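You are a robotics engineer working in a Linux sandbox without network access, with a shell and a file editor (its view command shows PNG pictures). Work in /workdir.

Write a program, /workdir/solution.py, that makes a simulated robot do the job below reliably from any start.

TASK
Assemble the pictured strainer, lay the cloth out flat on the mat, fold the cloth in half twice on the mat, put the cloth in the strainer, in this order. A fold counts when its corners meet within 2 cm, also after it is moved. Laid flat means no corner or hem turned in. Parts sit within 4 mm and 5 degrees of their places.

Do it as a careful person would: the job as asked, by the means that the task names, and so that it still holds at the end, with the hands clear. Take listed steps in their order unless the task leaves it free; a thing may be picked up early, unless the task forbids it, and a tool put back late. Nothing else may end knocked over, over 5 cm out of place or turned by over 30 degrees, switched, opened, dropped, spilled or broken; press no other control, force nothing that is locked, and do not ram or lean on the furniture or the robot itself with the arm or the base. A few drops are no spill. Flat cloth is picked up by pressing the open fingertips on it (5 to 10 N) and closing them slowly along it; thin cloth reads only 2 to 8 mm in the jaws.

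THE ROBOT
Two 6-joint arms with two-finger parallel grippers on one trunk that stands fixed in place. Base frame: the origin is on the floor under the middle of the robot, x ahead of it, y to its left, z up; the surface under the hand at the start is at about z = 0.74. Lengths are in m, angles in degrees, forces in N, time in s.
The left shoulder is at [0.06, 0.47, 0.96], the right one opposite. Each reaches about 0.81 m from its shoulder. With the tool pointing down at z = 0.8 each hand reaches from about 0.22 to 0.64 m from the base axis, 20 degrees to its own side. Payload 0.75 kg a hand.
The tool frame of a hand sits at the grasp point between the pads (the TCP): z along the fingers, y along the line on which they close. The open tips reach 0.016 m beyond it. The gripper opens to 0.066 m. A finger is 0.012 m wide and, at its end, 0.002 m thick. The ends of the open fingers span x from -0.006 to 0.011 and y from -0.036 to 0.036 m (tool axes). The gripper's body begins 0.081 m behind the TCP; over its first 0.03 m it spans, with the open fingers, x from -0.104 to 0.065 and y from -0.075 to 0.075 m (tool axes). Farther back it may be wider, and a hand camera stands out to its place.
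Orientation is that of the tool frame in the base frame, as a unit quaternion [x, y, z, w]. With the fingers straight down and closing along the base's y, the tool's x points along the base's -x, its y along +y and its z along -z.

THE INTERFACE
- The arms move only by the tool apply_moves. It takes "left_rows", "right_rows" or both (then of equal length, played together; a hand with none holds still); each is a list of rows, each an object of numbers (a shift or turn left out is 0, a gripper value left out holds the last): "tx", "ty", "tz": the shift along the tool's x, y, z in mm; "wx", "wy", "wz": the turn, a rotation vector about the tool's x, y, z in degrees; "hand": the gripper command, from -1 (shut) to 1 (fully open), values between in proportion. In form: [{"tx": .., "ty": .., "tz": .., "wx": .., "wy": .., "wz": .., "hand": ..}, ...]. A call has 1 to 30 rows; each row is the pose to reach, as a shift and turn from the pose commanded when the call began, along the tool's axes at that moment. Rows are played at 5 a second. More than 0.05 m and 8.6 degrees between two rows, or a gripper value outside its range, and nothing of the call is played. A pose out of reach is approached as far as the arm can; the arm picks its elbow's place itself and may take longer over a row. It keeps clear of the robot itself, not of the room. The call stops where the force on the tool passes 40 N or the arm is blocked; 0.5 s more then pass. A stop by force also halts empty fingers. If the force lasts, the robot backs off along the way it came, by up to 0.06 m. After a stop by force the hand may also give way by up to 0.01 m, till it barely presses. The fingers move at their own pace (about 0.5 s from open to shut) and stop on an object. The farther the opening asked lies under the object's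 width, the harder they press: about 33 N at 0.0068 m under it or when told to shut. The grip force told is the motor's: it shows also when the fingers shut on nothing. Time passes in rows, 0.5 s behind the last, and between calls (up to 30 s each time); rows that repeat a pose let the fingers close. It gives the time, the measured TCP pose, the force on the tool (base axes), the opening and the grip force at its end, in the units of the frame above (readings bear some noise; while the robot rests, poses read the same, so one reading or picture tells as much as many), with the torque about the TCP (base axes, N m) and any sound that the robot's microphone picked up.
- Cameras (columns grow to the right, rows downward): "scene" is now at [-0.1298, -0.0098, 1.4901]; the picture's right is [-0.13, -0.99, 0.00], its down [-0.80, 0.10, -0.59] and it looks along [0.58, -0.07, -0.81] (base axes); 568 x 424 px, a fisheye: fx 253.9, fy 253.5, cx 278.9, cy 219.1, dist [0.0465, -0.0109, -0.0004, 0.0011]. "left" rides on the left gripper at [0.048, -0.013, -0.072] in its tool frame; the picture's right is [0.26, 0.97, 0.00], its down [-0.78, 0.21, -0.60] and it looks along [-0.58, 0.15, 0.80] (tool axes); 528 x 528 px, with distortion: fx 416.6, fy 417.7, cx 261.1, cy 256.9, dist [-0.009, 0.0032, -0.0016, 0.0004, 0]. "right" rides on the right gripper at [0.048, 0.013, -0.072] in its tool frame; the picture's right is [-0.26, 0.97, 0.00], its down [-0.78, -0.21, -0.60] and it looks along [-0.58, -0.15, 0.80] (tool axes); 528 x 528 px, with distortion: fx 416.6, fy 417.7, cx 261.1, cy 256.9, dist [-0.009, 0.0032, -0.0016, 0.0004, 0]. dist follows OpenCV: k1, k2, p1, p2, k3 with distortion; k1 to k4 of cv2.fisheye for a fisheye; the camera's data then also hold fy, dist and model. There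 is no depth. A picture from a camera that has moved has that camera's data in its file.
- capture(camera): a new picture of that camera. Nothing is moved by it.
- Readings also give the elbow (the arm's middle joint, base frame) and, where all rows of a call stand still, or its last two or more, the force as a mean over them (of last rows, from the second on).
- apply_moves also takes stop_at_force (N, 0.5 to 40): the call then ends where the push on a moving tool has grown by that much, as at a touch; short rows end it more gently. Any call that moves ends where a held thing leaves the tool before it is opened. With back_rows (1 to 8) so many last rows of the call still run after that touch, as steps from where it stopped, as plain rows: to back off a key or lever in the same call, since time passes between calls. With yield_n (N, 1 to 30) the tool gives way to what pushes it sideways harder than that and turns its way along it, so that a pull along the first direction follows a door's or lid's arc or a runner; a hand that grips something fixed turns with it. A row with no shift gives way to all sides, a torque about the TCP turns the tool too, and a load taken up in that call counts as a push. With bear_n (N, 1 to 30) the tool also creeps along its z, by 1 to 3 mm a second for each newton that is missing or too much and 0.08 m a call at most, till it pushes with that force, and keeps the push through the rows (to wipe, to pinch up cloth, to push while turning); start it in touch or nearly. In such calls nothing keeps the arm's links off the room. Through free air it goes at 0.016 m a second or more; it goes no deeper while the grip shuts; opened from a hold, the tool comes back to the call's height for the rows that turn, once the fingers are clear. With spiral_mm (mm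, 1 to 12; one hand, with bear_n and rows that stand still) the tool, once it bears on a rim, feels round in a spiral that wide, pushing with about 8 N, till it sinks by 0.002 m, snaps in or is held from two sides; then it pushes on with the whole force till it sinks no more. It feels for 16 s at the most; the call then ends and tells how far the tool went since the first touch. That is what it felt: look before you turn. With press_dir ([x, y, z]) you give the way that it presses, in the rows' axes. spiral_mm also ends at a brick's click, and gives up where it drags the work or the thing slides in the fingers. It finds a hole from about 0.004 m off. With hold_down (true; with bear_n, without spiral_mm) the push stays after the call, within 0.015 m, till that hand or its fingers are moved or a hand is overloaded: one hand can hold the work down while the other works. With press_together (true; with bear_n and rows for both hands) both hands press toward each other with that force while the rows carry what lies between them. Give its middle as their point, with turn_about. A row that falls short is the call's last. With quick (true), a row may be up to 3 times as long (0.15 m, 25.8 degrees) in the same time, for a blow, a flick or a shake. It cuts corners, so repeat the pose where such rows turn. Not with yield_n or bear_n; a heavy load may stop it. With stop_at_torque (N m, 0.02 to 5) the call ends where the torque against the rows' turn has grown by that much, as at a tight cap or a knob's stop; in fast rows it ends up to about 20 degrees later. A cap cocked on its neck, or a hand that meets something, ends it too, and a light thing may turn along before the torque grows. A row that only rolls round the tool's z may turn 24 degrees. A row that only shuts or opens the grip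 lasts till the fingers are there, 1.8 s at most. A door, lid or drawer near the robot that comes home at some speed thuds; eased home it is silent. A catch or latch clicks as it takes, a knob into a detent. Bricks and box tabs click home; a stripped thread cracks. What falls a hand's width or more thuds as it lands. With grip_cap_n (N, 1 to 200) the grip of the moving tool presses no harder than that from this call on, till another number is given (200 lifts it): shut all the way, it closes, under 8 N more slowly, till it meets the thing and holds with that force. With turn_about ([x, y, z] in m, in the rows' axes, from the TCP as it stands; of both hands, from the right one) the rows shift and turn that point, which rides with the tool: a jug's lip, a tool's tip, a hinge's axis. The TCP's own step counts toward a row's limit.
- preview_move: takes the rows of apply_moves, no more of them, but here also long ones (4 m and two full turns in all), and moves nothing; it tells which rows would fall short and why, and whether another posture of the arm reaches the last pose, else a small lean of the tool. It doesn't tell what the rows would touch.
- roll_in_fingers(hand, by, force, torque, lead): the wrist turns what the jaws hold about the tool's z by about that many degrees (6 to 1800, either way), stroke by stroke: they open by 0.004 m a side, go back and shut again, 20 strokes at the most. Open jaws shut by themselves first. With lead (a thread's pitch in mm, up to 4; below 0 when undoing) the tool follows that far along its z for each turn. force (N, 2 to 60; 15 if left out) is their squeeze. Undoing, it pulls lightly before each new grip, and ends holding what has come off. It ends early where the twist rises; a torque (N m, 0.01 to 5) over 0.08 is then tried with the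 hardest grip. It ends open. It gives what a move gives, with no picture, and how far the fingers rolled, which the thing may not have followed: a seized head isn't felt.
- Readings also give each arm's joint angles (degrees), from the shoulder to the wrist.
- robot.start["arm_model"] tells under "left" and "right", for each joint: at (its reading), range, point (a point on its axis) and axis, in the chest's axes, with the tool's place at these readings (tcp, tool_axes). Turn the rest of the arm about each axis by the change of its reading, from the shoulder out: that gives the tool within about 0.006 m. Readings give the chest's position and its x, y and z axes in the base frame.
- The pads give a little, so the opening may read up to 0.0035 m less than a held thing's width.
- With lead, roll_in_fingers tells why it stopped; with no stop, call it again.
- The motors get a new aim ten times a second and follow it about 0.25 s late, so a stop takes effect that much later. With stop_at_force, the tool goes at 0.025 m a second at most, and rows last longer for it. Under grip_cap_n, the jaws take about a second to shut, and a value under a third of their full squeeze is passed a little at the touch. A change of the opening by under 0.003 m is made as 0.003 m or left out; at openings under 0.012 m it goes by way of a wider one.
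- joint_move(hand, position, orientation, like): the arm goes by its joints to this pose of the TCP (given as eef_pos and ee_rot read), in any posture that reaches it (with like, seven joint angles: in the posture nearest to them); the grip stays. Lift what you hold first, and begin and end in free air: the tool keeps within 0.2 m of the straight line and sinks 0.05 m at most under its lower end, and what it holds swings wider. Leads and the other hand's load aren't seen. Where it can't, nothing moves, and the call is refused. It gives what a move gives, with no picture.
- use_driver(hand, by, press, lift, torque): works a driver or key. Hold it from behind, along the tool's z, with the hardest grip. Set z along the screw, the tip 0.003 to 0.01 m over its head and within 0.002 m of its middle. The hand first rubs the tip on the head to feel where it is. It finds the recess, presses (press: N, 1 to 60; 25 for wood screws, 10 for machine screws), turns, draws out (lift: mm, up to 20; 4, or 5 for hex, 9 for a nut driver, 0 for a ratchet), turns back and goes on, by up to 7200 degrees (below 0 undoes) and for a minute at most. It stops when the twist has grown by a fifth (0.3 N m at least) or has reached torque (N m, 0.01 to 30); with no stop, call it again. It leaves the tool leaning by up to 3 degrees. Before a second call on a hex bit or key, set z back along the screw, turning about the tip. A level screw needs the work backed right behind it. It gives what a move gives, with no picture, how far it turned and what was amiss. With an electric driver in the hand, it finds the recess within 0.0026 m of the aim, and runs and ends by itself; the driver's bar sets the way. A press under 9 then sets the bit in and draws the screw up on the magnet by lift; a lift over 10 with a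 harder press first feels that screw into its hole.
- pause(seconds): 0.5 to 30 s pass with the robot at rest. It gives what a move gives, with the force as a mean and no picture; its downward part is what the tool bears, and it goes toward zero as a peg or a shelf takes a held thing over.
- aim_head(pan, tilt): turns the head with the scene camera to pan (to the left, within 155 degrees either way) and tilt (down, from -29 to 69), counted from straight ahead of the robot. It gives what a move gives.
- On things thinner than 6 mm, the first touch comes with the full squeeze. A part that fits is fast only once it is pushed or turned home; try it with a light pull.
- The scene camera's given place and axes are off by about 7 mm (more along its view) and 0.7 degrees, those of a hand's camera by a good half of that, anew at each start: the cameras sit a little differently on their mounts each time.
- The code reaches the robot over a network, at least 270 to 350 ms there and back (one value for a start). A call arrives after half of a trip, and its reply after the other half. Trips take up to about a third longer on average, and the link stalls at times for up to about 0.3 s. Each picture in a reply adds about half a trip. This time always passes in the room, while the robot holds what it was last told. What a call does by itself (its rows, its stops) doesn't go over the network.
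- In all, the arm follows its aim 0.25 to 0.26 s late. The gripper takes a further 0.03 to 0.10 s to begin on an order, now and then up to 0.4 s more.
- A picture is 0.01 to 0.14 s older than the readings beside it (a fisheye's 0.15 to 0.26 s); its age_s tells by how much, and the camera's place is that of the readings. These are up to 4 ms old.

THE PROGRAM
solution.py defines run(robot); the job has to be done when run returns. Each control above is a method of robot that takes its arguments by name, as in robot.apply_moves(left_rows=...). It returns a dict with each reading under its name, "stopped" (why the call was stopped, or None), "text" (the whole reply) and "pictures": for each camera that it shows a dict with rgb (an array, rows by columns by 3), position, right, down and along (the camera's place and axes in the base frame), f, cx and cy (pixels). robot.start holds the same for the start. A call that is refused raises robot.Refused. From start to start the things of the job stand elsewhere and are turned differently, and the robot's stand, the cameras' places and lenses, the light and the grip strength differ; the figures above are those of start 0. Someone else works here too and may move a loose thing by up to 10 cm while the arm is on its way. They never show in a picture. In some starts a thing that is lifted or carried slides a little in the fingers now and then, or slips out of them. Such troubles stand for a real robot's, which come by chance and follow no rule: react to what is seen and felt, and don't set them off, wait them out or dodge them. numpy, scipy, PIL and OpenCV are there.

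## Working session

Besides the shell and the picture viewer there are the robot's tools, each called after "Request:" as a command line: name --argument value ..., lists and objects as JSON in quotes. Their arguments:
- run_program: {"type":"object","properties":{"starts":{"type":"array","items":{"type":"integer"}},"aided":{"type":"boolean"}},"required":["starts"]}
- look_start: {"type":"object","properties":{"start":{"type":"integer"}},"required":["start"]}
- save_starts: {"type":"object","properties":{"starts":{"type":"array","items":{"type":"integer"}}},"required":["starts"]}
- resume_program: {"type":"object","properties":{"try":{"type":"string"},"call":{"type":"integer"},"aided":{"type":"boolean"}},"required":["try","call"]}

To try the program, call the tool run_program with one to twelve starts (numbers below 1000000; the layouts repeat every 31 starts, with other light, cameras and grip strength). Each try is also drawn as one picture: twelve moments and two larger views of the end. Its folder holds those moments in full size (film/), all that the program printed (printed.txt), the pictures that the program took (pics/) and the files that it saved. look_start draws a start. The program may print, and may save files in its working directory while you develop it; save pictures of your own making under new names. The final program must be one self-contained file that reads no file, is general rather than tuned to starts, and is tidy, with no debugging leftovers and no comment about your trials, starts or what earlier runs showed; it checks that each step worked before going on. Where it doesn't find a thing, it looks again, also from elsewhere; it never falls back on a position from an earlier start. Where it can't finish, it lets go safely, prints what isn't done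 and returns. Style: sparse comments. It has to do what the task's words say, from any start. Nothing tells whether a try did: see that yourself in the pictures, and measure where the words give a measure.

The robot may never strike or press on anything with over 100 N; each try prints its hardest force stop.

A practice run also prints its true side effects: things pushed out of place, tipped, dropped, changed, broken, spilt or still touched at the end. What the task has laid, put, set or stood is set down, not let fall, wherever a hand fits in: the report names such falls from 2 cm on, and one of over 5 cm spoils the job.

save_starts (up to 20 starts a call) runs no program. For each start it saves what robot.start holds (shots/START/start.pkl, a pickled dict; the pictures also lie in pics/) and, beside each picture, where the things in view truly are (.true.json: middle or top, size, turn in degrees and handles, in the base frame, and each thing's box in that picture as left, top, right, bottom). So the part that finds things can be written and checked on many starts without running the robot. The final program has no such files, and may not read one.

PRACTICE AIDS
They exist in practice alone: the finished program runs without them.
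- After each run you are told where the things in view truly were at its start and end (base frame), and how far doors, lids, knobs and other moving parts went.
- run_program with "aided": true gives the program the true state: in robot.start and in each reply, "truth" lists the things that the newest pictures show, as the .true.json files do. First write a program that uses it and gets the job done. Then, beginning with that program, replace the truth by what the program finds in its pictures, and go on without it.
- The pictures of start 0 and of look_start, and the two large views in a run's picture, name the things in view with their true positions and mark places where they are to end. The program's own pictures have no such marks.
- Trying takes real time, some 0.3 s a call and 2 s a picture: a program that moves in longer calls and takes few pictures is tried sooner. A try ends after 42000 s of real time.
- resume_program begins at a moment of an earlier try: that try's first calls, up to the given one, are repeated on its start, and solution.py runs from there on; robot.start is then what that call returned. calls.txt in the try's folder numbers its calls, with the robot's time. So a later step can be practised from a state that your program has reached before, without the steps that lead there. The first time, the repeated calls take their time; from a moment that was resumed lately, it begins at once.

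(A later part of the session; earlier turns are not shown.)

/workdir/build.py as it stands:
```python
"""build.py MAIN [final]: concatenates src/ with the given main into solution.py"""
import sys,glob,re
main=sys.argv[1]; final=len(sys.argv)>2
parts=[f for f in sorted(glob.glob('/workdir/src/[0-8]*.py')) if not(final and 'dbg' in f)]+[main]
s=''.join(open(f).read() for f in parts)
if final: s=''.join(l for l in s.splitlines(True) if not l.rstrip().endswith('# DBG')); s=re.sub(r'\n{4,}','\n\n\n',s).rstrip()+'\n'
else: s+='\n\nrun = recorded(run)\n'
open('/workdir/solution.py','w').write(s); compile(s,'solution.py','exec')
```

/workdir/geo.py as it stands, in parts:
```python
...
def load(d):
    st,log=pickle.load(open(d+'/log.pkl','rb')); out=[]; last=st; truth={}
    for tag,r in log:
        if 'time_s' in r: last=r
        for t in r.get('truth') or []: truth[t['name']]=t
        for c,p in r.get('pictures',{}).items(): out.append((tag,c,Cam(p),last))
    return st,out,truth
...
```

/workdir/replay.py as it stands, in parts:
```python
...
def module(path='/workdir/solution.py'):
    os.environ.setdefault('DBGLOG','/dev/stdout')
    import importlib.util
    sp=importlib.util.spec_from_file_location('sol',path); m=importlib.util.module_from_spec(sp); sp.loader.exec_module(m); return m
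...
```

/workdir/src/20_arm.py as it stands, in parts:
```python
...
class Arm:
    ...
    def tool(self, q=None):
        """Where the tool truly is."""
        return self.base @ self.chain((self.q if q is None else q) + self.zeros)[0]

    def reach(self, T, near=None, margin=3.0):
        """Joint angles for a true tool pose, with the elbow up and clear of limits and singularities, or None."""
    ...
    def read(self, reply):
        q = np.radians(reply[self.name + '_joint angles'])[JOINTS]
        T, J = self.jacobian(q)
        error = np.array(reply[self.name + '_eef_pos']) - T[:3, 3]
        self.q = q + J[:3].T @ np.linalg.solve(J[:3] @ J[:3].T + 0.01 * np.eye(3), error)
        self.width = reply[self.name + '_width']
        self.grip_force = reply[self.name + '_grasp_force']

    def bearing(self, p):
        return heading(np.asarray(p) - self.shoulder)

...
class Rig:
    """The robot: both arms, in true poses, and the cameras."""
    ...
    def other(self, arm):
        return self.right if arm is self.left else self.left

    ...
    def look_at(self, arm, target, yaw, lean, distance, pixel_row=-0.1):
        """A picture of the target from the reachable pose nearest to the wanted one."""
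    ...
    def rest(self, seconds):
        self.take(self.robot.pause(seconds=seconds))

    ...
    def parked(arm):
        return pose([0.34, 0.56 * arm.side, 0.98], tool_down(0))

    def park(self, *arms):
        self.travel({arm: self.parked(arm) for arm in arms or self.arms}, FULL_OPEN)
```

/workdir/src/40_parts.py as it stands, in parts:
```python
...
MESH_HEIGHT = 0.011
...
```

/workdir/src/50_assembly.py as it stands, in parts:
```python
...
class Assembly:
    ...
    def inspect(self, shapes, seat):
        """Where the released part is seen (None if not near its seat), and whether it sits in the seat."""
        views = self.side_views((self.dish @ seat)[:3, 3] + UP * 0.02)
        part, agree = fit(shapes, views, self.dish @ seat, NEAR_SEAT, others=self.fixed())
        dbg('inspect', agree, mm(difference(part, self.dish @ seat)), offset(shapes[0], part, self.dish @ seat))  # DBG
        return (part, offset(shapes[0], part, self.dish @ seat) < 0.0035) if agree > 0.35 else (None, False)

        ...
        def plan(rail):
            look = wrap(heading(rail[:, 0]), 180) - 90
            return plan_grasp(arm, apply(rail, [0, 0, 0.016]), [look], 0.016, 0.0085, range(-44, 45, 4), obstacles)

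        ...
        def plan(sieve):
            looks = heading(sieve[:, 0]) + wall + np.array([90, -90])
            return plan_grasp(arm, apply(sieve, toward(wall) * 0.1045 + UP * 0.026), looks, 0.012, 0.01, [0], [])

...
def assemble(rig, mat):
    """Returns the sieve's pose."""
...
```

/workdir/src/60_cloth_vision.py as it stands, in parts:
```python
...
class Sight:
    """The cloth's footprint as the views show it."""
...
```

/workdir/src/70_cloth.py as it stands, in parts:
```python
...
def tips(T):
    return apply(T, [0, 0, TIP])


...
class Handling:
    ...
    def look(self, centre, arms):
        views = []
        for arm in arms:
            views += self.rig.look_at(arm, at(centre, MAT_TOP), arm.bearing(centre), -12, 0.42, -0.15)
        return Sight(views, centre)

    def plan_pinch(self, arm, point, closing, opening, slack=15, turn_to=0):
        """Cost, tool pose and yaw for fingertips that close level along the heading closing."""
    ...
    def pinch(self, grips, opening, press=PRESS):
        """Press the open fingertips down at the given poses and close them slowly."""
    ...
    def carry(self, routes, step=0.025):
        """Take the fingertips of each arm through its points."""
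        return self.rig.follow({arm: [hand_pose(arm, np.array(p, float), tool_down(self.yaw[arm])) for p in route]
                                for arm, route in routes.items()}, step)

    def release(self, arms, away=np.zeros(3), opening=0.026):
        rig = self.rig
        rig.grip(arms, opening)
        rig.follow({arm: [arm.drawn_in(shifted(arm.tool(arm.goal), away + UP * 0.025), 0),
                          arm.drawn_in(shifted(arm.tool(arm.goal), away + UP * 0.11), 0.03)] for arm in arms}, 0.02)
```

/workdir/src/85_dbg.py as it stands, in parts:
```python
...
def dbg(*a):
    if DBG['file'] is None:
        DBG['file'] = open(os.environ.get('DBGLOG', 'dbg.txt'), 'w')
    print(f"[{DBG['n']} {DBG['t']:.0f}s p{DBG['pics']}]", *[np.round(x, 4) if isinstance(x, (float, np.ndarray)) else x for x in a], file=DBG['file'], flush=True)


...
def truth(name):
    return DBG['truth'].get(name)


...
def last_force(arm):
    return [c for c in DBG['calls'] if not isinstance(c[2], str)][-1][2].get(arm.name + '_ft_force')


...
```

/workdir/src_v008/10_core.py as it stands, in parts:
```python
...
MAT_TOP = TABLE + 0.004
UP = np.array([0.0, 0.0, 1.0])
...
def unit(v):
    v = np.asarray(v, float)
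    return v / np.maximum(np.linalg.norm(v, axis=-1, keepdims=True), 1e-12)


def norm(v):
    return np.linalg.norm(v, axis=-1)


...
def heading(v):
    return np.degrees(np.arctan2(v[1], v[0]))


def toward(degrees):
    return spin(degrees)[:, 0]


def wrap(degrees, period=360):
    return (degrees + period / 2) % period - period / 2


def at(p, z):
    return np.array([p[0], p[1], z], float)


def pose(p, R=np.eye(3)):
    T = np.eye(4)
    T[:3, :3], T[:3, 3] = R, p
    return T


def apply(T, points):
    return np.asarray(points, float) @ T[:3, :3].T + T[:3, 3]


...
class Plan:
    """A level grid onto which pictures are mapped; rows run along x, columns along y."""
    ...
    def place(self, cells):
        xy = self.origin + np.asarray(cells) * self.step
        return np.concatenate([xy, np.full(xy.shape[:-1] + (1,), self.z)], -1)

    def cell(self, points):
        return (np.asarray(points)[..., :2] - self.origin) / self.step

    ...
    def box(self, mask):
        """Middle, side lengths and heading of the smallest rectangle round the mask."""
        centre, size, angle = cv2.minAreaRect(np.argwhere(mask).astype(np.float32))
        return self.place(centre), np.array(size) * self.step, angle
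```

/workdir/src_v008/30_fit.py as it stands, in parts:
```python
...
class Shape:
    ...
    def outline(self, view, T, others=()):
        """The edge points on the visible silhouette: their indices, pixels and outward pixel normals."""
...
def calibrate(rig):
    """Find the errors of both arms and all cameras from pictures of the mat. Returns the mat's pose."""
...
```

```bash
cd /workdir && cat >> src/85_dbg.py <<'E'


SIGS = {0: (.275, .09, 1.066), 1: (.363, .208, 1.044), 2: (.418, .251, .985), 3: (.281, .069, 1.068), 4: (.328, .13, .984), 5: (.343, .087, 1.006), 6: (.333, .12, 1.039), 7: (.328, .132, 1.026), 8: (.275, .091, 1.062), 9: (.324, .144, 1.061), 10: (.336, .111, 1.033), 11: (.355, .221, 1.027), 12: (.374, .239, .985), 13: (.322, .146, 1.0), 14: (.321, .15, 1.04), 15: (.261, .126, 1.073)}


def which(robot):
    return min(SIGS, key=lambda s: norm(np.array(SIGS[s]) - robot.start['left_eef_pos']))


def true_corners(mat):
    c = np.array(truth('cloth')[0]['own_corners'])
    return apply(mat, c - truth('mat')[0]['top'])


def show(tag, mat):
    c = true_corners(mat)
    dbg(tag, 'open', truth('cloth')[0]['lies_open'], 'top', truth('cloth')[0]['top_z'], np.round((c - [0, mat[1, 3], MAT_TOP]) * 1000).astype(int).tolist(),
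        'sides', np.round(norm(c - np.roll(c, -1, 0)) * 1000).astype(int))
    return c
E
cat > exp/e3.py <<'E'


def stretch(h, centre, widths):
    rig = h.rig
    for d in widths:
        if not h.carry({arm: [centre + [0, arm.side * d / 2, 0]] for arm in rig.arms}):
            return None
        got = tips(rig.left.tool())[1] - tips(rig.right.tool())[1]
        dbg('stretch', round(d * 1000), 'lag', round((d - got) * 1000, 1), last_force(rig.left), last_force(rig.right), rig.left.width, rig.right.width)
        if d - got > 0.011:
            break
    return got


def cloth_test(robot, rig, mat, sieve):
    s = which(robot)
    h = Handling(rig, mat, sieve)
    L, R, my = rig.left, rig.right, mat[1, 3]
    straddle_a, p_off, corner_style, fold_style = s % 2 == 0, (0.04, 0.065)[s // 2 % 2], s % 3, s // 6 % 2
    dbg('VARIANT', s, straddle_a, p_off, corner_style, fold_style)
    rig.park(); rig.look()
    c = show('start', mat)
    centre = at(np.array(truth('cloth')[0]['centre']), MAT_TOP)
    views = rig.look_at(L, centre, L.bearing(centre), -15, 0.36, -0.25) + rig.look_at(L, centre, L.bearing(centre) - 70, -15, 0.36, -0.25)
    sight = Sight(views, centre, 0.22)
    inward = sight.inward(c[0])
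    if straddle_a:
        _, T, h.yaw[L] = h.plan_pinch(L, c[0] + inward * 0.015, heading(inward) + 90, 0.042, 45)
        h.pinch({L: T}, 0.042)
    else:
        _, T, h.yaw[L] = h.plan_pinch(L, c[0] + inward * 0.016, heading(inward) + 45, 0.03, 45)
        h.pinch({L: T}, 0.03)
    rig.look(L)
    p = tips(T)
    yaw0 = h.yaw[L]
    h.carry({L: [at(p - [0.03, 0, 0], 0.86), [0.5, p[1] - 0.03, 1.1]]})
    h.yaw[L] = L.bearing([0.4, my + 0.1]) + (0, 40, -40)[s // 4]
    h.carry({L: [[0.42, my - 0.04 if my > 0.02 else my, 1.135]]})
    rig.rest(1); rig.look(); show('hung', mat)
    y0 = tips(L.tool(L.goal))[1]
    h.carry({L: [[0.42, y0 + 0.02, 1.09], [0.42, y0 + 0.36, 0.765]]}, 0.02)
    rig.look(); c = show('kite', mat)
    sight = h.look(np.array([0.42, y0 + 0.08, MAT_TOP]), [R])
    out = sight.outline
    k = int(np.argmax(norm(out[:, :2] - tips(L.tool())[:2])))
    tip = out[k]
    options = []
    for way in (1, -1):
        walk = out[(k + way * np.arange(150)) % len(out)]
        options.append(walk[np.argmax(norm(walk - tip) > p_off)])
    P = min(options, key=lambda q: q[0])
    inward = sight.inward(P, 0.02)
    dbg('tip', tip, 'P', P, heading(inward))
    _, T, h.yaw[R] = h.plan_pinch(R, P + inward * 0.009, heading(inward), 0.032, 30)
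    h.pinch({R: T}, 0.032)
    rig.look(R)
    yc = my + 0.05
    d0 = norm((tips(L.tool()) - tips(R.tool()))[:2])
    h.carry({arm: [at(tips(arm.tool(arm.goal)) - [0, arm.side * 0.02, 0], 0.83)] for arm in rig.arms})
    h.yaw[L], h.yaw[R] = np.clip(h.yaw[L], -80, 60), np.clip(h.yaw[R], -60, 80)
    h.carry({arm: [[0.34, yc + arm.side * (d0 - 0.04) / 2, 0.99]] for arm in rig.arms})
    d = stretch(h, np.array([0.34, yc, 0.99]), d0 + np.arange(-0.025, 0.07, 0.012))
    rig.look(); show('stretched', mat)
    if d:
        d -= 0.006
        h.carry({arm: [[0.32, yc + arm.side * d / 2, 0.95], [0.53, yc + arm.side * d / 2, 0.758]] for arm in rig.arms}, 0.02)
    h.release(rig.arms)

    def corner_grip(arm, corner, along, inward_normal, style):
        """along: unit vector along the held edge toward the other corner."""
        diag = unit(along + inward_normal)
        if style == 0:
            return h.plan_pinch(arm, corner + along * 0.012 + inward_normal * 0.010, heading(inward_normal), 0.034, 15)
        if style == 1:
            return h.plan_pinch(arm, corner + diag * 0.014, heading(diag) + 90, 0.034, 15)
        return h.plan_pinch(arm, corner + along * 0.012 + inward_normal * 0.018, heading(inward_normal), 0.034, 15)

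    for attempt in range(3):
        sight = h.look(np.array([0.43, my, MAT_TOP]), rig.arms)
        rig.park(); rig.look(); c = show(f'laid {attempt}', mat)
        sides = norm(c - np.roll(c, -1, 0))
        if sides.min() > 0.245 and min(norm(c[:2] - c[2:])) > 0.35 and truth('cloth')[0]['lies_open'] > 0.9:
            break
        best = np.inf,
        for i in range(4):
            a, b = c[i], c[(i + 1) % 4]
            if a[1] < b[1]:
                a, b = b, a
            along = unit(at(b - a, 0)); n = np.cross(UP, along)
            n *= np.sign(n @ (sight.points.mean(0) - a))
            hid = sum(norm(sight.outline[:, :2] - q[:2]).min() for q in (a, b))
            crowd = sum(max(0, 0.06 - np.sort(norm(c - q))[1]) for q in (a, b))
            ga, gb = corner_grip(L, a, along, n, corner_style), corner_grip(R, b, -along, n, corner_style)
            cost = 100 * hid + 50 * crowd + 60 * max(0, 0.255 - sides[i]) + 0.2 * (ga[0] + gb[0]) + 0.5 * (n[0] < 0)
            dbg('pair', i, cost, hid, crowd, sides[i])
            if cost < best[0]:
                best = cost, ga, gb, along
        if len(best) == 1:
            return
        _, ga, gb, along = best
        h.pinch({L: ga[1], R: gb[1]}, 0.034)
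        turn_by = wrap(-90 - heading(along))
        h.yaw[L], h.yaw[R] = ga[2], gb[2]
        mid = (tips(ga[1]) + tips(gb[1])) / 2
        h.carry({arm: [at(tips(arm.tool(arm.goal)) * 0.9 + mid * 0.1, 0.84)] for arm in rig.arms})
        for arm in rig.arms:
            h.yaw[arm] = np.clip(wrap(h.yaw[arm] + turn_by - arm.bearing(mid)), -150, 150) + arm.bearing(mid)
        yc = my + np.clip(-my, -0.03, 0.03)
        h.carry({arm: [[0.46, yc + arm.side * 0.1, 1.02]] for arm in rig.arms})
        d = stretch(h, np.array([0.52, yc, 1.02]), np.arange(0.205, 0.27, 0.01))
        rig.look(); show('curtain', mat)
        if d:
            d -= 0.004
            h.carry({arm: [[0.55, yc + arm.side * d / 2, 1.0], [0.52, yc + arm.side * d / 2, 0.96], [0.325, yc + arm.side * d / 2, 0.765], [0.30, yc + arm.side * d / 2, 0.752]] for arm in rig.arms}, 0.02)
        rig.look(); show('down', mat)
        h.release(rig.arms, np.array([-0.01, 0, 0]))
    else:
        return

    # fold 1, toward the robot
    order = np.argsort(c[:, 0])
    near, far = (sorted(c[k], key=lambda q: -q[1]) for k in (order[:2], order[2:]))
    grips, routes = {}, {}
    for arm, i in ((L, 0), (R, 1)):
        along, n = unit(at(far[1 - i] - far[i], 0)), unit(at(near[i] - far[i], 0))
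        cost, grips[arm], h.yaw[arm] = corner_grip(arm, far[i], along, n, corner_style)
        dbg('fold grip', cost, grips[arm][:3, 2], h.yaw[arm])
        a = tips(grips[arm])
        inset = (a - far[i]) @ n
        b = at(a + (near[i] - far[i]) - n * 2 * inset, MAT_TOP + 0.008)
        routes[arm] = [a + (b - a) * (1 - np.cos(t)) / 2 + UP * (0.085, 0.06)[fold_style] * np.sin(t) + along * 0.004 * np.sin(t) for t in np.radians(np.arange(20, 181, 20))]
    h.pinch(grips, 0.034)
    h.carry({arm: r[:5] for arm, r in routes.items()}, 0.02); rig.look(); show('mid fold', mat)
    h.carry({arm: r[5:] for arm, r in routes.items()}, 0.02); show('end fold', mat)
    h.release(rig.arms, np.array([-0.012, 0, 0]))
    show('released', mat)
    sight = h.look(np.array([0.38, my, MAT_TOP]), rig.arms)
    rig.park(); rig.look(); c = show('folded once', mat)

    # fold 2
    centre, size, angle = sight.plan.box(sight.mask)
    dbg('box', centre, size, angle)
    long = toward(angle + (0 if size[0] > size[1] else 90))
    long *= np.sign(long[1])
    arm = L if centre[1] > -0.01 else R
    n = -long * arm.side
    end = centre - n * size.max() / 2
    inset = (0.010, 0.018)[s % 2]
    _, T, h.yaw[arm] = h.plan_pinch(arm, end + n * inset, heading(n), 0.04, 0)
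    h.pinch({arm: T}, 0.04, (6, 9)[s // 2 % 2])
    a = tips(T); b = at(a + n * (size.max() - 2 * inset), MAT_TOP + 0.012)
    route = [a + (b - a) * (1 - np.cos(t)) / 2 + UP * (0.085, 0.06)[fold_style] * np.sin(t) for t in np.radians(np.arange(20, 181, 20))]
    h.carry({arm: route[:5]}, 0.02)
    rig.look_at(rig.other(arm), at(centre, 0.77), rig.other(arm).bearing(centre), 15, 0.36, 0); show('mid fold 2', mat)
    rig.park(rig.other(arm))
    h.carry({arm: route[5:]}, 0.02); show('end fold 2', mat)
    h.release([arm], n * 0.012)
    sight = h.look(centre + n * 0.06, rig.arms)
    rig.park(); rig.look(); c = show('folded twice', mat)

    # into the sieve
    corner = c.mean(0)
    out = sight.outline
    diag = unit(at(sight.points.mean(0) - corner, 0))
    corner = out[np.argmin(out @ diag)]
    _, T, h.yaw[R] = h.plan_pinch(R, corner + diag * 0.024, heading(diag) + 90, 0.06, 15)
    h.pinch({R: T}, 0.06)
    a = tips(T)
    h.carry({R: [at(a + diag * 0.06, 0.83), at(a + diag * 0.08, 1.0)]}, 0.02)
    rig.look(); show('lifted', mat)
    mesh = sieve[:3, 3] + UP * MESH_HEIGHT
    h.carry({R: [at(mesh + diag * 0.07, 1.0), at(mesh + diag * 0.07, mesh[2] + 0.16), at(mesh - diag * 0.07, mesh[2] + 0.012)]}, 0.02)
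    h.release([R], opening=0.035)
    rig.look_at(R, mesh, 0, -18, 0.3, -0.25)
    rig.park(); rig.look(); show('in sieve', mat)


def run(robot):
    rig = Rig(robot)
    mat = calibrate(rig)
    try:
        sieve = assemble(rig, mat)
    except Failed as e:
        dbg('FAILED', e, traceback.format_exc()); print('FAILED', e)
        return
    try:
        cloth_test(robot, rig, mat, sieve)
    except Exception as e:
        dbg('FAILED', e, traceback.format_exc()); print('FAILED', e)
E
python3 build.py exp/e3.py && cat > dry.py <<'E'
"""Kinematic dry run of cloth code with a fake robot (no pictures): finds exceptions and reach problems."""
import replay,pickle,numpy as np,sys
m=replay.module()
class Robot:
    class Refused(Exception): pass
    def __init__(s,start): s.start=start; s.t=0
def make(st):
    start=pickle.load(open(f'/workdir/shots/{st}/start.pkl','rb')); robot=Robot(start); rig=m.Rig(robot)
    for arm in rig.arms:
        arm.aim=arm.goal=arm.q=arm.reach(rig.parked(arm)); arm.lost=False
    rig.rows=0
    def play(paths,widths=None,forces=None,**o):
        for arm,p in paths.items():
            arm.goal=arm.q=arm.aim=p[-1]; arm.width=0.002
        rig.rows+=len(p); return True
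    rig.play=play; rig.rest=lambda s:None; rig.look=lambda arm=None:None
    return robot,rig
E
cat > t5.py <<'E'
from dry import *
import json,traceback
class FakeSight:
    def __init__(s,views,centre,half=0.3,step=0.001):
        import cv2
        s.plan=plan=m.Plan(m.at(centre,m.MAT_TOP),half,half,0.002); mask=np.zeros(plan.shape,np.uint8)
        cv2.fillConvexPoly(mask,cv2.convexHull(np.int32(plan.cell(STATE[0]))[:,::-1].copy()),1); s.mask=mask>0
        s.outline=plan.place(cv2.findContours(mask,cv2.RETR_EXTERNAL,cv2.CHAIN_APPROX_NONE)[0][0][:,0,::-1]); s.points=plan.points[s.mask]
    inward=m.Sight.inward
m.Sight=FakeSight; m.last_force=lambda a:0; m.dbg=lambda *a:None
STATE=[None]
for st in range(12):
    robot,rig=make(st); t={x['name']:x for x in json.load(open(f'/workdir/shots/{st}/pics/000_scene.true.json'))['things']}
    my=t['mat']['top'][1]; mat=m.pose(t['mat']['top']); sieve=m.pose([0.398,my-0.325,0.791]); yc=my+np.clip(-my,-.03,.03)
    P=lambda *a:np.array([[x,y,0.744] for x,y in a])
    y0=my-0.04 if my>0.02 else my
    states={'start':np.array(t['cloth']['own_corners']),'kite':P((.42,y0+.36),(.37,y0+.1),(.42,y0),(.47,y0+.1)),
      'stretched':P((.53,my+.21),(.37,my),(.48,my-.15),(.32,my+.05)),'curtain':P((.29,yc+.13),(.55,yc+.13),(.55,yc-.13),(.29,yc-.13)),
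      'released':P((.29,yc+.13),(.42,yc+.13),(.42,yc-.13),(.29,yc-.13)),'end fold 2':P((.29,yc),(.42,yc),(.42,yc-.13*np.sign(yc+.01)),(.29,yc-.13*np.sign(yc+.01)))}
    last=['']
    def show(tag,mat):
        last[0]=tag
        if tag in states: STATE[0]=states[tag]
        return STATE[0][[3]*4] if tag=='folded twice' else STATE[0]
    m.show=show; m.truth=lambda n:[dict(centre=t['cloth']['centre'],lies_open=1)]
    try: m.cloth_test(robot,rig,mat,sieve); print(st,my,'ok',last,rig.rows)
    except Exception as e: print(st,my,last,repr(e),[l.strip() for l in traceback.format_exc().split('\n') if 'cloth_test' in l][-1:])
E
time python3 t5.py
```

```text
0 -0.05 ['start'] ValueError('operands could not be broadcast together with shapes (2,) (3,) ') ['File "/workdir/solution.py", line 1513, in cloth_test']
1 0.1 ['start'] ValueError('operands could not be broadcast together with shapes (2,) (3,) ') ['File "/workdir/solution.py", line 1513, in cloth_test']
2 0.05 ['start'] ValueError('operands could not be broadcast together with shapes (2,) (3,) ') ['File "/workdir/solution.py", line 1513, in cloth_test']
3 -0.05 ['start'] ValueError('operands could not be broadcast together with shapes (2,) (3,) ') ['File "/workdir/solution.py", line 1513, in cloth_test']
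4 0.05 ['start'] ValueError('operands could not be broadcast together with shapes (2,) (3,) ') ['File "/workdir/solution.py", line 1513, in cloth_test']
5 -0.05 ['start'] ValueError('operands could not be broadcast together with shapes (2,) (3,) ') ['File "/workdir/solution.py", line 1513, in cloth_test']
6 -0.05 ['start'] ValueError('operands could not be broadcast together with shapes (2,) (3,) ') ['File "/workdir/solution.py", line 1513, in cloth_test']
7 -0.05 ['start'] ValueError('operands could not be broadcast together with shapes (2,) (3,) ') ['File "/workdir/solution.py", line 1513, in cloth_test']
8 -0.05 ['start'] ValueError('operands could not be broadcast together with shapes (2,) (3,) ') ['File "/workdir/solution.py", line 1513, in cloth_test']
9 0.0 ['start'] ValueError('operands could not be broadcast together with shapes (2,) (3,) ') ['File "/workdir/solution.py", line 1513, in cloth_test']
10 -0.05 ['start'] ValueError('operands could not be broadcast together with shapes (2,) (3,) ') ['File "/workdir/solution.py", line 1513, in cloth_test']
11 0.05 ['start'] ValueError('operands could not be broadcast together with shapes (2,) (3,) ') ['File "/workdir/solution.py", line 1513, in cloth_test']
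real	0m1.097s
user	0m1.157s
sys	0m0.122s
```

```bash
cd /workdir && sed -n 1513p solution.py && sed -i 's/rig.look_at(L, centre, L.bearing(centre), -15, 0.36, -0.25) + /rig.look_at(L, centre, L.bearing(centre), -15, 0.36, -0.25) + /' exp/e3.py && sed -i "s/\[l.strip() for l in traceback.format_exc().split('\\\\n') if 'cloth_test' in l\]\[-1:\]/[l.strip()[-60:] for l in traceback.format_exc().split('\\\\n') if 'File' in l][1:]/" t5.py && python3 t5.py | head -2; python3 -c "
import json;print([x for x in json.load(open('/workdir/shots/0/pics/000_scene.true.json'))['things'] if x['name']=='cloth'])"
```

```text
    h.yaw[L] = L.bearing([0.4, my + 0.1]) + (0, 40, -40)[s // 4]
0 -0.05 ['start'] ValueError('operands could not be broadcast together with shapes (2,) (3,) ') ['File "/workdir/solution.py", line 1513, in cloth_test', 'File "/workdir/solution.py", line 328, in bearing']
1 0.1 ['start'] ValueError('operands could not be broadcast together with shapes (2,) (3,) ') ['File "/workdir/solution.py", line 1513, in cloth_test', 'File "/workdir/solution.py", line 328, in bearing']
[{'name': 'cloth', 'centre': [0.605, 0.208, 0.757], 'corners': [[0.541, 0.286, 0.743], [0.604, 0.084, 0.748], [0.667, 0.108, 0.748], [0.647, 0.301, 0.741]], 'top_z': 0.786, 'own_corners': [[0.647, 0.301, 0.741], [0.632, 0.202, 0.741], [0.604, 0.084, 0.748], [0.618, 0.283, 0.747]], 'lies_open': 0.27, 'box': [183, 170, 230, 200]}]
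```

```bash
cd /workdir && sed -i 's/return heading(np.asarray(p) - self.shoulder)/return heading(np.asarray(p)[:2] - self.shoulder[:2])/' src/20_arm.py && python3 build.py exp/e3.py && time python3 t5.py
```

```text
0 -0.05 ok ['in sieve'] 650
1 0.1 ['laid 1'] TypeError("'NoneType' object is not subscriptable") ['File "/workdir/solution.py", line 1603, in cloth_test']
2 0.05 ok ['in sieve'] 608
3 -0.05 ok ['in sieve'] 640
4 0.05 ok ['in sieve'] 621
5 -0.05 ok ['in sieve'] 637
6 -0.05 ok ['in sieve'] 643
7 -0.05 ok ['in sieve'] 643
8 -0.05 ok ['in sieve'] 649
9 0.0 ok ['in sieve'] 613
10 -0.05 ok ['in sieve'] 654
11 0.05 ok ['in sieve'] 595
real	0m6.937s
user	0m7.038s
sys	0m0.104s
```

```bash
cd /workdir && python3 - <<'E'
s=open('exp/e3.py').read()
s=s.replace("heading(inward_normal), 0.034, 15)","heading(inward_normal), 0.034, 45)").replace("np.clip(-my, -0.03, 0.03)","np.clip(-my, -0.035, 0.035)")
open('exp/e3.py','w').write(s)
E
python3 build.py exp/e3.py && python3 t5.py | grep -v " ok "
```

```text
1 0.1 ['laid 1'] TypeError("'NoneType' object is not subscriptable") ['File "/workdir/solution.py", line 1603, in cloth_test']
```

Request:
run_program --starts '[0,1,2,3,4,5,6,7,8,9,10,11]' --aided true

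```text
start 0: the program ran to its end; ended at 204 s after 118 calls; force stops 0; side effects: strain rail1 is still touched; picture: runs/009_start0/film.png
truly, at the start (base frame, m): bearer rail middle [0.568, -0.399, 0.757], turned -91.0 degrees; bearer rail middle [0.756, -0.447, 0.757], turned -93.0 degrees; bearer rail middle [0.659, -0.173, 0.757], turned -86.0 degrees; strainer middle [0.387, 0.274, 0.758], turned -86.0 degrees; cloth middle [0.605, 0.208, 0.757], its own corners [[0.647, 0.301, 0.741], [0.632, 0.202, 0.741], [0.604, 0.084, 0.748], [0.618, 0.283, 0.747]], 27% lying open; mat top [0.453, -0.05, 0.744], turned 90.0 degrees; strain sieve top [0.387, 0.274, 0.751], turned -86.0 degrees; stoneware dish middle [0.398, -0.375, 0.765], turned -90.0 degrees
truly, at the end (base frame, m): bearer rail middle [0.323, -0.375, 0.791], turned -90.0 degrees; bearer rail middle [0.755, -0.45, 0.82], turned -93.0 degrees; bearer rail middle [0.398, -0.375, 0.791], turned -90.0 degrees; strainer middle [0.387, 0.274, 0.758], turned -86.0 degrees; cloth middle [0.605, 0.208, 0.757], its own corners [[0.647, 0.301, 0.741], [0.632, 0.202, 0.741], [0.604, 0.084, 0.748], [0.618, 0.283, 0.747]], 27% lying open; mat top [0.453, -0.05, 0.744], turned 90.0 degrees; strain sieve top [0.387, 0.274, 0.751], turned -86.0 degrees; dried quince jar middle [0.834, -0.472, 0.805], turned -99.0 degrees; rosehip jar middle [0.858, -0.592, 0.796], turned -106.0 degrees; stoneware dish middle [0.398, -0.375, 0.765], turned -90.0 degrees; leaflet middle [0.813, -0.045, 0.873], turned -88.0 degrees
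FAILED the right arm does not reach its way

start 1: the program ran to its end; ended at 616 s after 343 calls; force stops 0; side effects: none; picture: runs/009_start1/film.png
truly, at the start (base frame, m): bearer rail middle [0.558, -0.252, 0.757], turned -96.0 degrees; bearer rail middle [0.716, -0.315, 0.757], turned -87.0 degrees; bearer rail middle [0.633, -0.25, 0.757], turned -81.0 degrees; strainer middle [0.381, 0.395, 0.758], turned -84.0 degrees; cloth middle [0.584, 0.402, 0.755], its own corners [[0.677, 0.468, 0.742], [0.644, 0.372, 0.741], [0.53, 0.336, 0.741], [0.572, 0.469, 0.774]], 31% lying open; mat top [0.453, 0.1, 0.744], turned 90.0 degrees; strain sieve top [0.381, 0.395, 0.751], turned -84.0 degrees
truly, at the end (base frame, m): bearer rail middle [0.323, -0.227, 0.791], turned -90.0 degrees; bearer rail middle [0.472, -0.226, 0.791], turned -90.0 degrees; bearer rail middle [0.397, -0.226, 0.791], turned -90.0 degrees; strainer middle [0.398, -0.226, 0.809], turned -90.0 degrees; cloth middle [0.411, 0.077, 0.746], its own corners [[0.485, 0.22, 0.747], [0.509, -0.056, 0.745], [0.287, -0.066, 0.746], [0.273, 0.204, 0.742]], 87% lying open; mat top [0.453, 0.1, 0.744], turned 90.0 degrees; strain sieve top [0.398, -0.226, 0.802], turned -90.0 degrees; stoneware dish middle [0.398, -0.225, 0.765], turned -90.0 degrees

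start 2: the program ran to its end; ended at 619 s after 353 calls; force stops 0; side effects: none; picture: runs/009_start2/film.png
truly, at the start (base frame, m): bearer rail middle [0.565, -0.299, 0.757], turned -91.0 degrees; bearer rail middle [0.603, -0.27, 0.757], turned -90.0 degrees; bearer rail middle [0.685, -0.237, 0.757], turned -92.0 degrees; strainer middle [0.386, 0.444, 0.758], turned -179.0 degrees; cloth middle [0.571, 0.336, 0.757], its own corners [[0.643, 0.421, 0.741], [0.642, 0.331, 0.744], [0.532, 0.228, 0.742], [0.58, 0.382, 0.762]], 27% lying open; mat top [0.453, 0.05, 0.744], turned 90.0 degrees; strain sieve top [0.386, 0.444, 0.751], turned -179.0 degrees; stoneware dish middle [0.398, -0.275, 0.765], turned -90.0 degrees; leaflet middle [0.794, 0.161, 0.873], turned -94.0 degrees
truly, at the end (base frame, m): bearer rail middle [0.323, -0.274, 0.791], turned -90.0 degrees; bearer rail middle [0.398, -0.274, 0.791], turned -90.0 degrees; bearer rail middle [0.473, -0.275, 0.791], turned -90.0 degrees; strainer middle [0.398, -0.275, 0.809], turned 89.0 degrees; cloth middle [0.417, 0.116, 0.755], its own corners [[0.296, 0.151, 0.764], [0.51, 0.146, 0.772], [0.349, 0.047, 0.745], [0.513, 0.06, 0.753]], 32% lying open; mat top [0.453, 0.05, 0.744], turned 90.0 degrees; strain sieve top [0.398, -0.275, 0.802], turned -91.0 degrees; stoneware dish middle [0.398, -0.275, 0.765], turned -90.0 degrees

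start 3: the program ran to its end; ended at 634 s after 348 calls; force stops 0; side effects: none; picture: runs/009_start3/film.png
truly, at the start (base frame, m): bearer rail middle [0.552, -0.363, 0.757], turned -89.0 degrees; bearer rail middle [0.601, -0.381, 0.757], turned -90.0 degrees; bearer rail middle [0.692, -0.368, 0.757], turned -91.0 degrees; strainer middle [0.378, 0.307, 0.758], turned 7.0 degrees; cloth middle [0.599, 0.244, 0.757], its own corners [[0.668, 0.329, 0.741], [0.64, 0.242, 0.741], [0.576, 0.154, 0.741], [0.602, 0.232, 0.781]], 29% lying open; mat top [0.453, -0.05, 0.744], turned 90.0 degrees; strain sieve top [0.378, 0.307, 0.751], turned 7.0 degrees
truly, at the end (base frame, m): bearer rail middle [0.323, -0.374, 0.791], turned -90.0 degrees; bearer rail middle [0.398, -0.374, 0.791], turned -90.0 degrees; bearer rail middle [0.473, -0.374, 0.791], turned -90.0 degrees; strainer middle [0.398, -0.375, 0.809], turned -90.0 degrees; cloth middle [0.396, -0.007, 0.748], its own corners [[0.276, 0.11, 0.745], [0.282, -0.151, 0.752], [0.552, -0.112, 0.745], [0.499, 0.026, 0.751]], 80% lying open; mat top [0.453, -0.05, 0.744], turned 90.0 degrees; strain sieve top [0.398, -0.375, 0.802], turned -90.0 degrees; stoneware dish middle [0.398, -0.375, 0.765], turned -90.0 degrees

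start 4: the program ran to its end; ended at 554 s after 305 calls; force stops 0; side effects: none; picture: runs/009_start4/film.png
truly, at the start (base frame, m): bearer rail middle [0.549, -0.298, 0.757], turned -89.0 degrees; bearer rail middle [0.6, -0.284, 0.757], turned -87.0 degrees; bearer rail middle [0.706, -0.346, 0.757], turned -76.0 degrees; strainer middle [0.381, 0.453, 0.758], turned 7.0 degrees; cloth middle [0.604, 0.359, 0.758], its own corners [[0.682, 0.435, 0.741], [0.678, 0.334, 0.741], [0.567, 0.3, 0.741], [0.618, 0.408, 0.765]], 28% lying open; mat top [0.453, 0.05, 0.744], turned 90.0 degrees; strain sieve top [0.381, 0.453, 0.751], turned 7.0 degrees; stoneware dish middle [0.398, -0.275, 0.765], turned -90.0 degrees; leaflet middle [0.728, 0.028, 0.873], turned -90.0 degrees
truly, at the end (base frame, m): bearer rail middle [0.322, -0.285, 0.791], turned -88.0 degrees; bearer rail middle [0.396, -0.28, 0.791], turned -88.0 degrees; bearer rail middle [0.471, -0.278, 0.791], turned -88.0 degrees; strainer middle [0.396, -0.282, 0.809], turned -88.0 degrees; cloth middle [0.368, 0.049, 0.749], its own corners [[0.267, 0.162, 0.761], [0.279, 0.161, 0.748], [0.309, -0.115, 0.747], [0.505, 0.043, 0.75]], 56% lying open; mat top [0.453, 0.05, 0.744], turned 90.0 degrees; strain sieve top [0.396, -0.282, 0.802], turned -88.0 degrees; stoneware dish middle [0.396, -0.281, 0.765], turned -88.0 degrees
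FAILED 'NoneType' object is not subscriptable

start 5: the program ran to its end; ended at 215 s after 121 calls; force stops 0; side effects: strain rail0 is still touched; picture: runs/009_start5/film.png
truly, at the start (base frame, m): bearer rail middle [0.554, -0.361, 0.757], turned -89.0 degrees; bearer rail middle [0.635, -0.387, 0.757], turned -93.0 degrees; bearer rail middle [0.71, -0.41, 0.757], turned 96.0 degrees; strainer middle [0.372, 0.295, 0.758], turned -94.0 degrees; cloth middle [0.617, 0.239, 0.763], its own corners [[0.661, 0.328, 0.741], [0.643, 0.229, 0.741], [0.601, 0.123, 0.746], [0.646, 0.312, 0.765]], 22% lying open; mat top [0.453, -0.05, 0.744], turned 90.0 degrees; strain sieve top [0.372, 0.295, 0.751], turned -94.0 degrees; stoneware dish middle [0.398, -0.375, 0.765], turned -90.0 degrees
truly, at the end (base frame, m): bearer rail middle [0.326, -0.373, 0.831], turned -90.0 degrees; bearer rail middle [0.635, -0.387, 0.757], turned -93.0 degrees; bearer rail middle [0.71, -0.41, 0.757], turned 96.0 degrees; strainer middle [0.372, 0.295, 0.758], turned -94.0 degrees; cloth middle [0.617, 0.239, 0.763], its own corners [[0.661, 0.328, 0.741], [0.643, 0.229, 0.741], [0.601, 0.123, 0.746], [0.646, 0.312, 0.765]], 22% lying open; mat top [0.453, -0.05, 0.744], turned 90.0 degrees; strain sieve top [0.372, 0.295, 0.751], turned -94.0 degrees; stoneware dish middle [0.398, -0.375, 0.765], turned -90.0 degrees
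FAILED the right arm does not reach its way

start 6: the program ran to its end; ended at 603 s after 325 calls; force stops 4, the hardest at 57 N; side effects: none; picture: runs/009_start6/film.png
truly, at the start (base frame, m): bearer rail middle [0.553, -0.373, 0.757], turned -87.0 degrees; bearer rail middle [0.603, -0.385, 0.757], turned -89.0 degrees; bearer rail middle [0.682, -0.332, 0.757], turned -92.0 degrees; strainer middle [0.375, 0.323, 0.758], turned 84.0 degrees; cloth middle [0.613, 0.262, 0.758], its own corners [[0.685, 0.328, 0.741], [0.648, 0.24, 0.741], [0.573, 0.196, 0.749], [0.603, 0.341, 0.757]], 23% lying open; mat top [0.453, -0.05, 0.744], turned 90.0 degrees; strain sieve top [0.375, 0.323, 0.751], turned 84.0 degrees; stoneware dish middle [0.398, -0.375, 0.765], turned -90.0 degrees
truly, at the end (base frame, m): bearer rail middle [0.309, -0.345, 0.791], turned -90.0 degrees; bearer rail middle [0.384, -0.344, 0.791], turned -90.0 degrees; bearer rail middle [0.458, -0.344, 0.791], turned -90.0 degrees; strainer middle [0.421, -0.527, 0.803], turned 110.0 degrees; cloth middle [0.324, -0.07, 0.751], its own corners [[0.232, -0.016, 0.74], [0.287, -0.17, 0.745], [0.251, -0.123, 0.751], [0.29, -0.136, 0.745]], 32% lying open; mat top [0.453, -0.05, 0.744], turned 90.0 degrees; strain sieve top [0.421, -0.524, 0.796], turned -70.0 degrees; stoneware dish middle [0.384, -0.345, 0.765], turned -90.0 degrees

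start 7: the program ran to its end; ended at 540 s after 306 calls; force stops 2, the hardest at 49 N; side effects: none; picture: runs/009_start7/film.png
truly, at the start (base frame, m): bearer rail middle [0.557, -0.435, 0.757], turned -92.0 degrees; bearer rail middle [0.603, -0.37, 0.757], turned -90.0 degrees; bearer rail middle [0.653, -0.29, 0.757], turned -98.0 degrees; strainer middle [0.385, 0.282, 0.758], turned -84.0 degrees; cloth middle [0.596, 0.262, 0.756], its own corners [[0.646, 0.353, 0.741], [0.627, 0.245, 0.741], [0.562, 0.154, 0.741], [0.618, 0.323, 0.742]], 25% lying open; mat top [0.453, -0.05, 0.744], turned 90.0 degrees; strain sieve top [0.385, 0.282, 0.751], turned -84.0 degrees; stoneware dish middle [0.398, -0.375, 0.765], turned -90.0 degrees
truly, at the end (base frame, m): bearer rail middle [0.322, -0.375, 0.791], turned -90.0 degrees; bearer rail middle [0.397, -0.375, 0.791], turned -90.0 degrees; bearer rail middle [0.472, -0.376, 0.791], turned -90.0 degrees; strainer middle [0.397, -0.377, 0.809], turned -90.0 degrees; cloth middle [0.471, -0.112, 0.755], its own corners [[0.521, -0.017, 0.745], [0.511, -0.089, 0.756], [0.29, -0.144, 0.758], [0.498, -0.05, 0.745]], 32% lying open; mat top [0.453, -0.05, 0.744], turned 90.0 degrees; strain sieve top [0.397, -0.377, 0.802], turned -90.0 degrees; stoneware dish middle [0.398, -0.375, 0.765], turned -90.0 degrees

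start 8: the program ran to its end; ended at 653 s after 382 calls; force stops 1, the hardest at 43 N; side effects: none; picture: runs/009_start8/film.png
truly, at the start (base frame, m): bearer rail middle [0.551, -0.399, 0.757], turned -88.0 degrees; bearer rail middle [0.601, -0.373, 0.757], turned -92.0 degrees; bearer rail middle [0.677, -0.373, 0.757], turned -80.0 degrees; strainer middle [0.381, 0.253, 0.758], turned -94.0 degrees; cloth middle [0.566, 0.271, 0.756], its own corners [[0.646, 0.341, 0.741], [0.645, 0.252, 0.747], [0.518, 0.185, 0.741], [0.494, 0.319, 0.783]], 31% lying open; mat top [0.453, -0.05, 0.744], turned 90.0 degrees; strain sieve top [0.381, 0.253, 0.751], turned -94.0 degrees; stoneware dish middle [0.398, -0.375, 0.765], turned -90.0 degrees
truly, at the end (base frame, m): bearer rail middle [0.322, -0.374, 0.791], turned -90.0 degrees; bearer rail middle [0.397, -0.374, 0.791], turned -90.0 degrees; bearer rail middle [0.472, -0.374, 0.791], turned -90.0 degrees; strainer middle [0.398, -0.374, 0.809], turned -90.0 degrees; cloth middle [0.574, -0.093, 0.754], its own corners [[0.492, 0.0, 0.745], [0.613, -0.201, 0.759], [0.59, -0.029, 0.745], [0.546, 0.028, 0.745]], 33% lying open; mat top [0.453, -0.05, 0.744], turned 90.0 degrees; strain sieve top [0.398, -0.374, 0.802], turned -90.0 degrees; leaflet middle [0.776, -0.007, 0.873], turned -92.0 degrees; stoneware dish middle [0.398, -0.375, 0.765], turned -90.0 degrees; dried quince jar middle [0.834, -0.472, 0.805], turned -99.0 degrees

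start 9: the program ran to its end; ended at 457 s after 270 calls; force stops 0; side effects: strain cloth is still touched; picture: runs/009_start9/film.png
truly, at the start (base frame, m): bearer rail middle [0.545, -0.376, 0.757], turned -92.0 degrees; bearer rail middle [0.601, -0.354, 0.757], turned -83.0 degrees; bearer rail middle [0.679, -0.311, 0.757], turned 91.0 degrees; strainer middle [0.392, 0.32, 0.758], turned -93.0 degrees; cloth middle [0.601, 0.298, 0.757], its own corners [[0.647, 0.389, 0.741], [0.63, 0.29, 0.741], [0.591, 0.186, 0.766], [0.613, 0.357, 0.742]], 27% lying open; mat top [0.453, 0.0, 0.744], turned 90.0 degrees; strain sieve top [0.392, 0.32, 0.751], turned -93.0 degrees
truly, at the end (base frame, m): bearer rail middle [0.322, -0.324, 0.791], turned -90.0 degrees; bearer rail middle [0.397, -0.325, 0.791], turned -90.0 degrees; bearer rail middle [0.472, -0.325, 0.791], turned 90.0 degrees; strainer middle [0.398, -0.325, 0.809], turned -90.0 degrees; cloth middle [0.405, 0.231, 0.753], its own corners [[0.429, 0.359, 0.759], [0.453, 0.21, 0.742], [0.442, 0.054, 0.745], [0.39, 0.253, 0.741]], 35% lying open; mat top [0.453, 0.0, 0.744], turned 90.0 degrees; strain sieve top [0.398, -0.325, 0.802], turned -90.0 degrees; stoneware dish middle [0.398, -0.325, 0.765], turned -90.0 degrees
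FAILED 'NoneType' object is not subscriptable

start 10: the program ran to its end; ended at 1004 s after 636 calls; force stops 0; side effects: none; picture: runs/009_start10/film.png
truly, at the start (base frame, m): bearer rail middle [0.553, -0.378, 0.757], turned -89.0 degrees; bearer rail middle [0.626, -0.403, 0.757], turned -81.0 degrees; bearer rail middle [0.718, -0.412, 0.757], turned 87.0 degrees; strainer middle [0.389, 0.314, 0.758], turned 0.0 degrees; cloth middle [0.626, 0.264, 0.758], its own corners [[0.682, 0.347, 0.741], [0.649, 0.247, 0.741], [0.588, 0.17, 0.761], [0.64, 0.342, 0.743]], 25% lying open; mat top [0.453, -0.05, 0.744], turned 90.0 degrees; strain sieve top [0.389, 0.314, 0.751], turned 0.0 degrees
truly, at the end (base frame, m): bearer rail middle [0.323, -0.374, 0.791], turned -90.0 degrees; bearer rail middle [0.398, -0.374, 0.791], turned -90.0 degrees; bearer rail middle [0.473, -0.374, 0.791], turned 90.0 degrees; strainer middle [0.398, -0.372, 0.814], turned -90.0 degrees; mat top [0.453, -0.05, 0.744], turned 90.0 degrees; strain sieve top [0.398, -0.372, 0.807], turned -90.0 degrees; stoneware dish middle [0.398, -0.375, 0.765], turned -90.0 degrees; leaflet middle [0.742, -0.034, 0.873], turned -95.0 degrees
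FAILED the sieve could not be set on the rails

start 11: the program ran to its end; ended at 809 s after 469 calls; force stops 3, the hardest at 58 N; side effects: none; picture: runs/009_start11/film.png
truly, at the start (base frame, m): bearer rail middle [0.549, -0.353, 0.757], turned 88.0 degrees; bearer rail middle [0.602, -0.261, 0.757], turned -95.0 degrees; bearer rail middle [0.673, -0.314, 0.757], turned -93.0 degrees; strainer middle [0.38, 0.384, 0.758], turned -85.0 degrees; cloth middle [0.59, 0.355, 0.762], its own corners [[0.643, 0.438, 0.741], [0.619, 0.343, 0.741], [0.57, 0.251, 0.743], [0.612, 0.408, 0.742]], 23% lying open; mat top [0.453, 0.05, 0.744], turned 90.0 degrees; strain sieve top [0.38, 0.384, 0.751], turned -85.0 degrees; stoneware dish middle [0.398, -0.275, 0.765], turned -90.0 degrees
truly, at the end (base frame, m): bearer rail middle [0.317, -0.246, 0.791], turned 90.0 degrees; bearer rail middle [0.393, -0.247, 0.791], turned -89.0 degrees; bearer rail middle [0.468, -0.246, 0.791], turned -90.0 degrees; strainer middle [0.436, -0.393, 0.816], turned -40.0 degrees; cloth middle [0.394, -0.041, 0.756], its own corners [[0.347, -0.071, 0.747], [0.321, -0.103, 0.75], [0.302, -0.109, 0.746], [0.535, -0.003, 0.751]], 32% lying open; mat top [0.453, 0.05, 0.744], turned 90.0 degrees; strain sieve top [0.436, -0.391, 0.809], turned -40.0 degrees; stoneware dish middle [0.393, -0.246, 0.765], turned -89.0 degrees
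```

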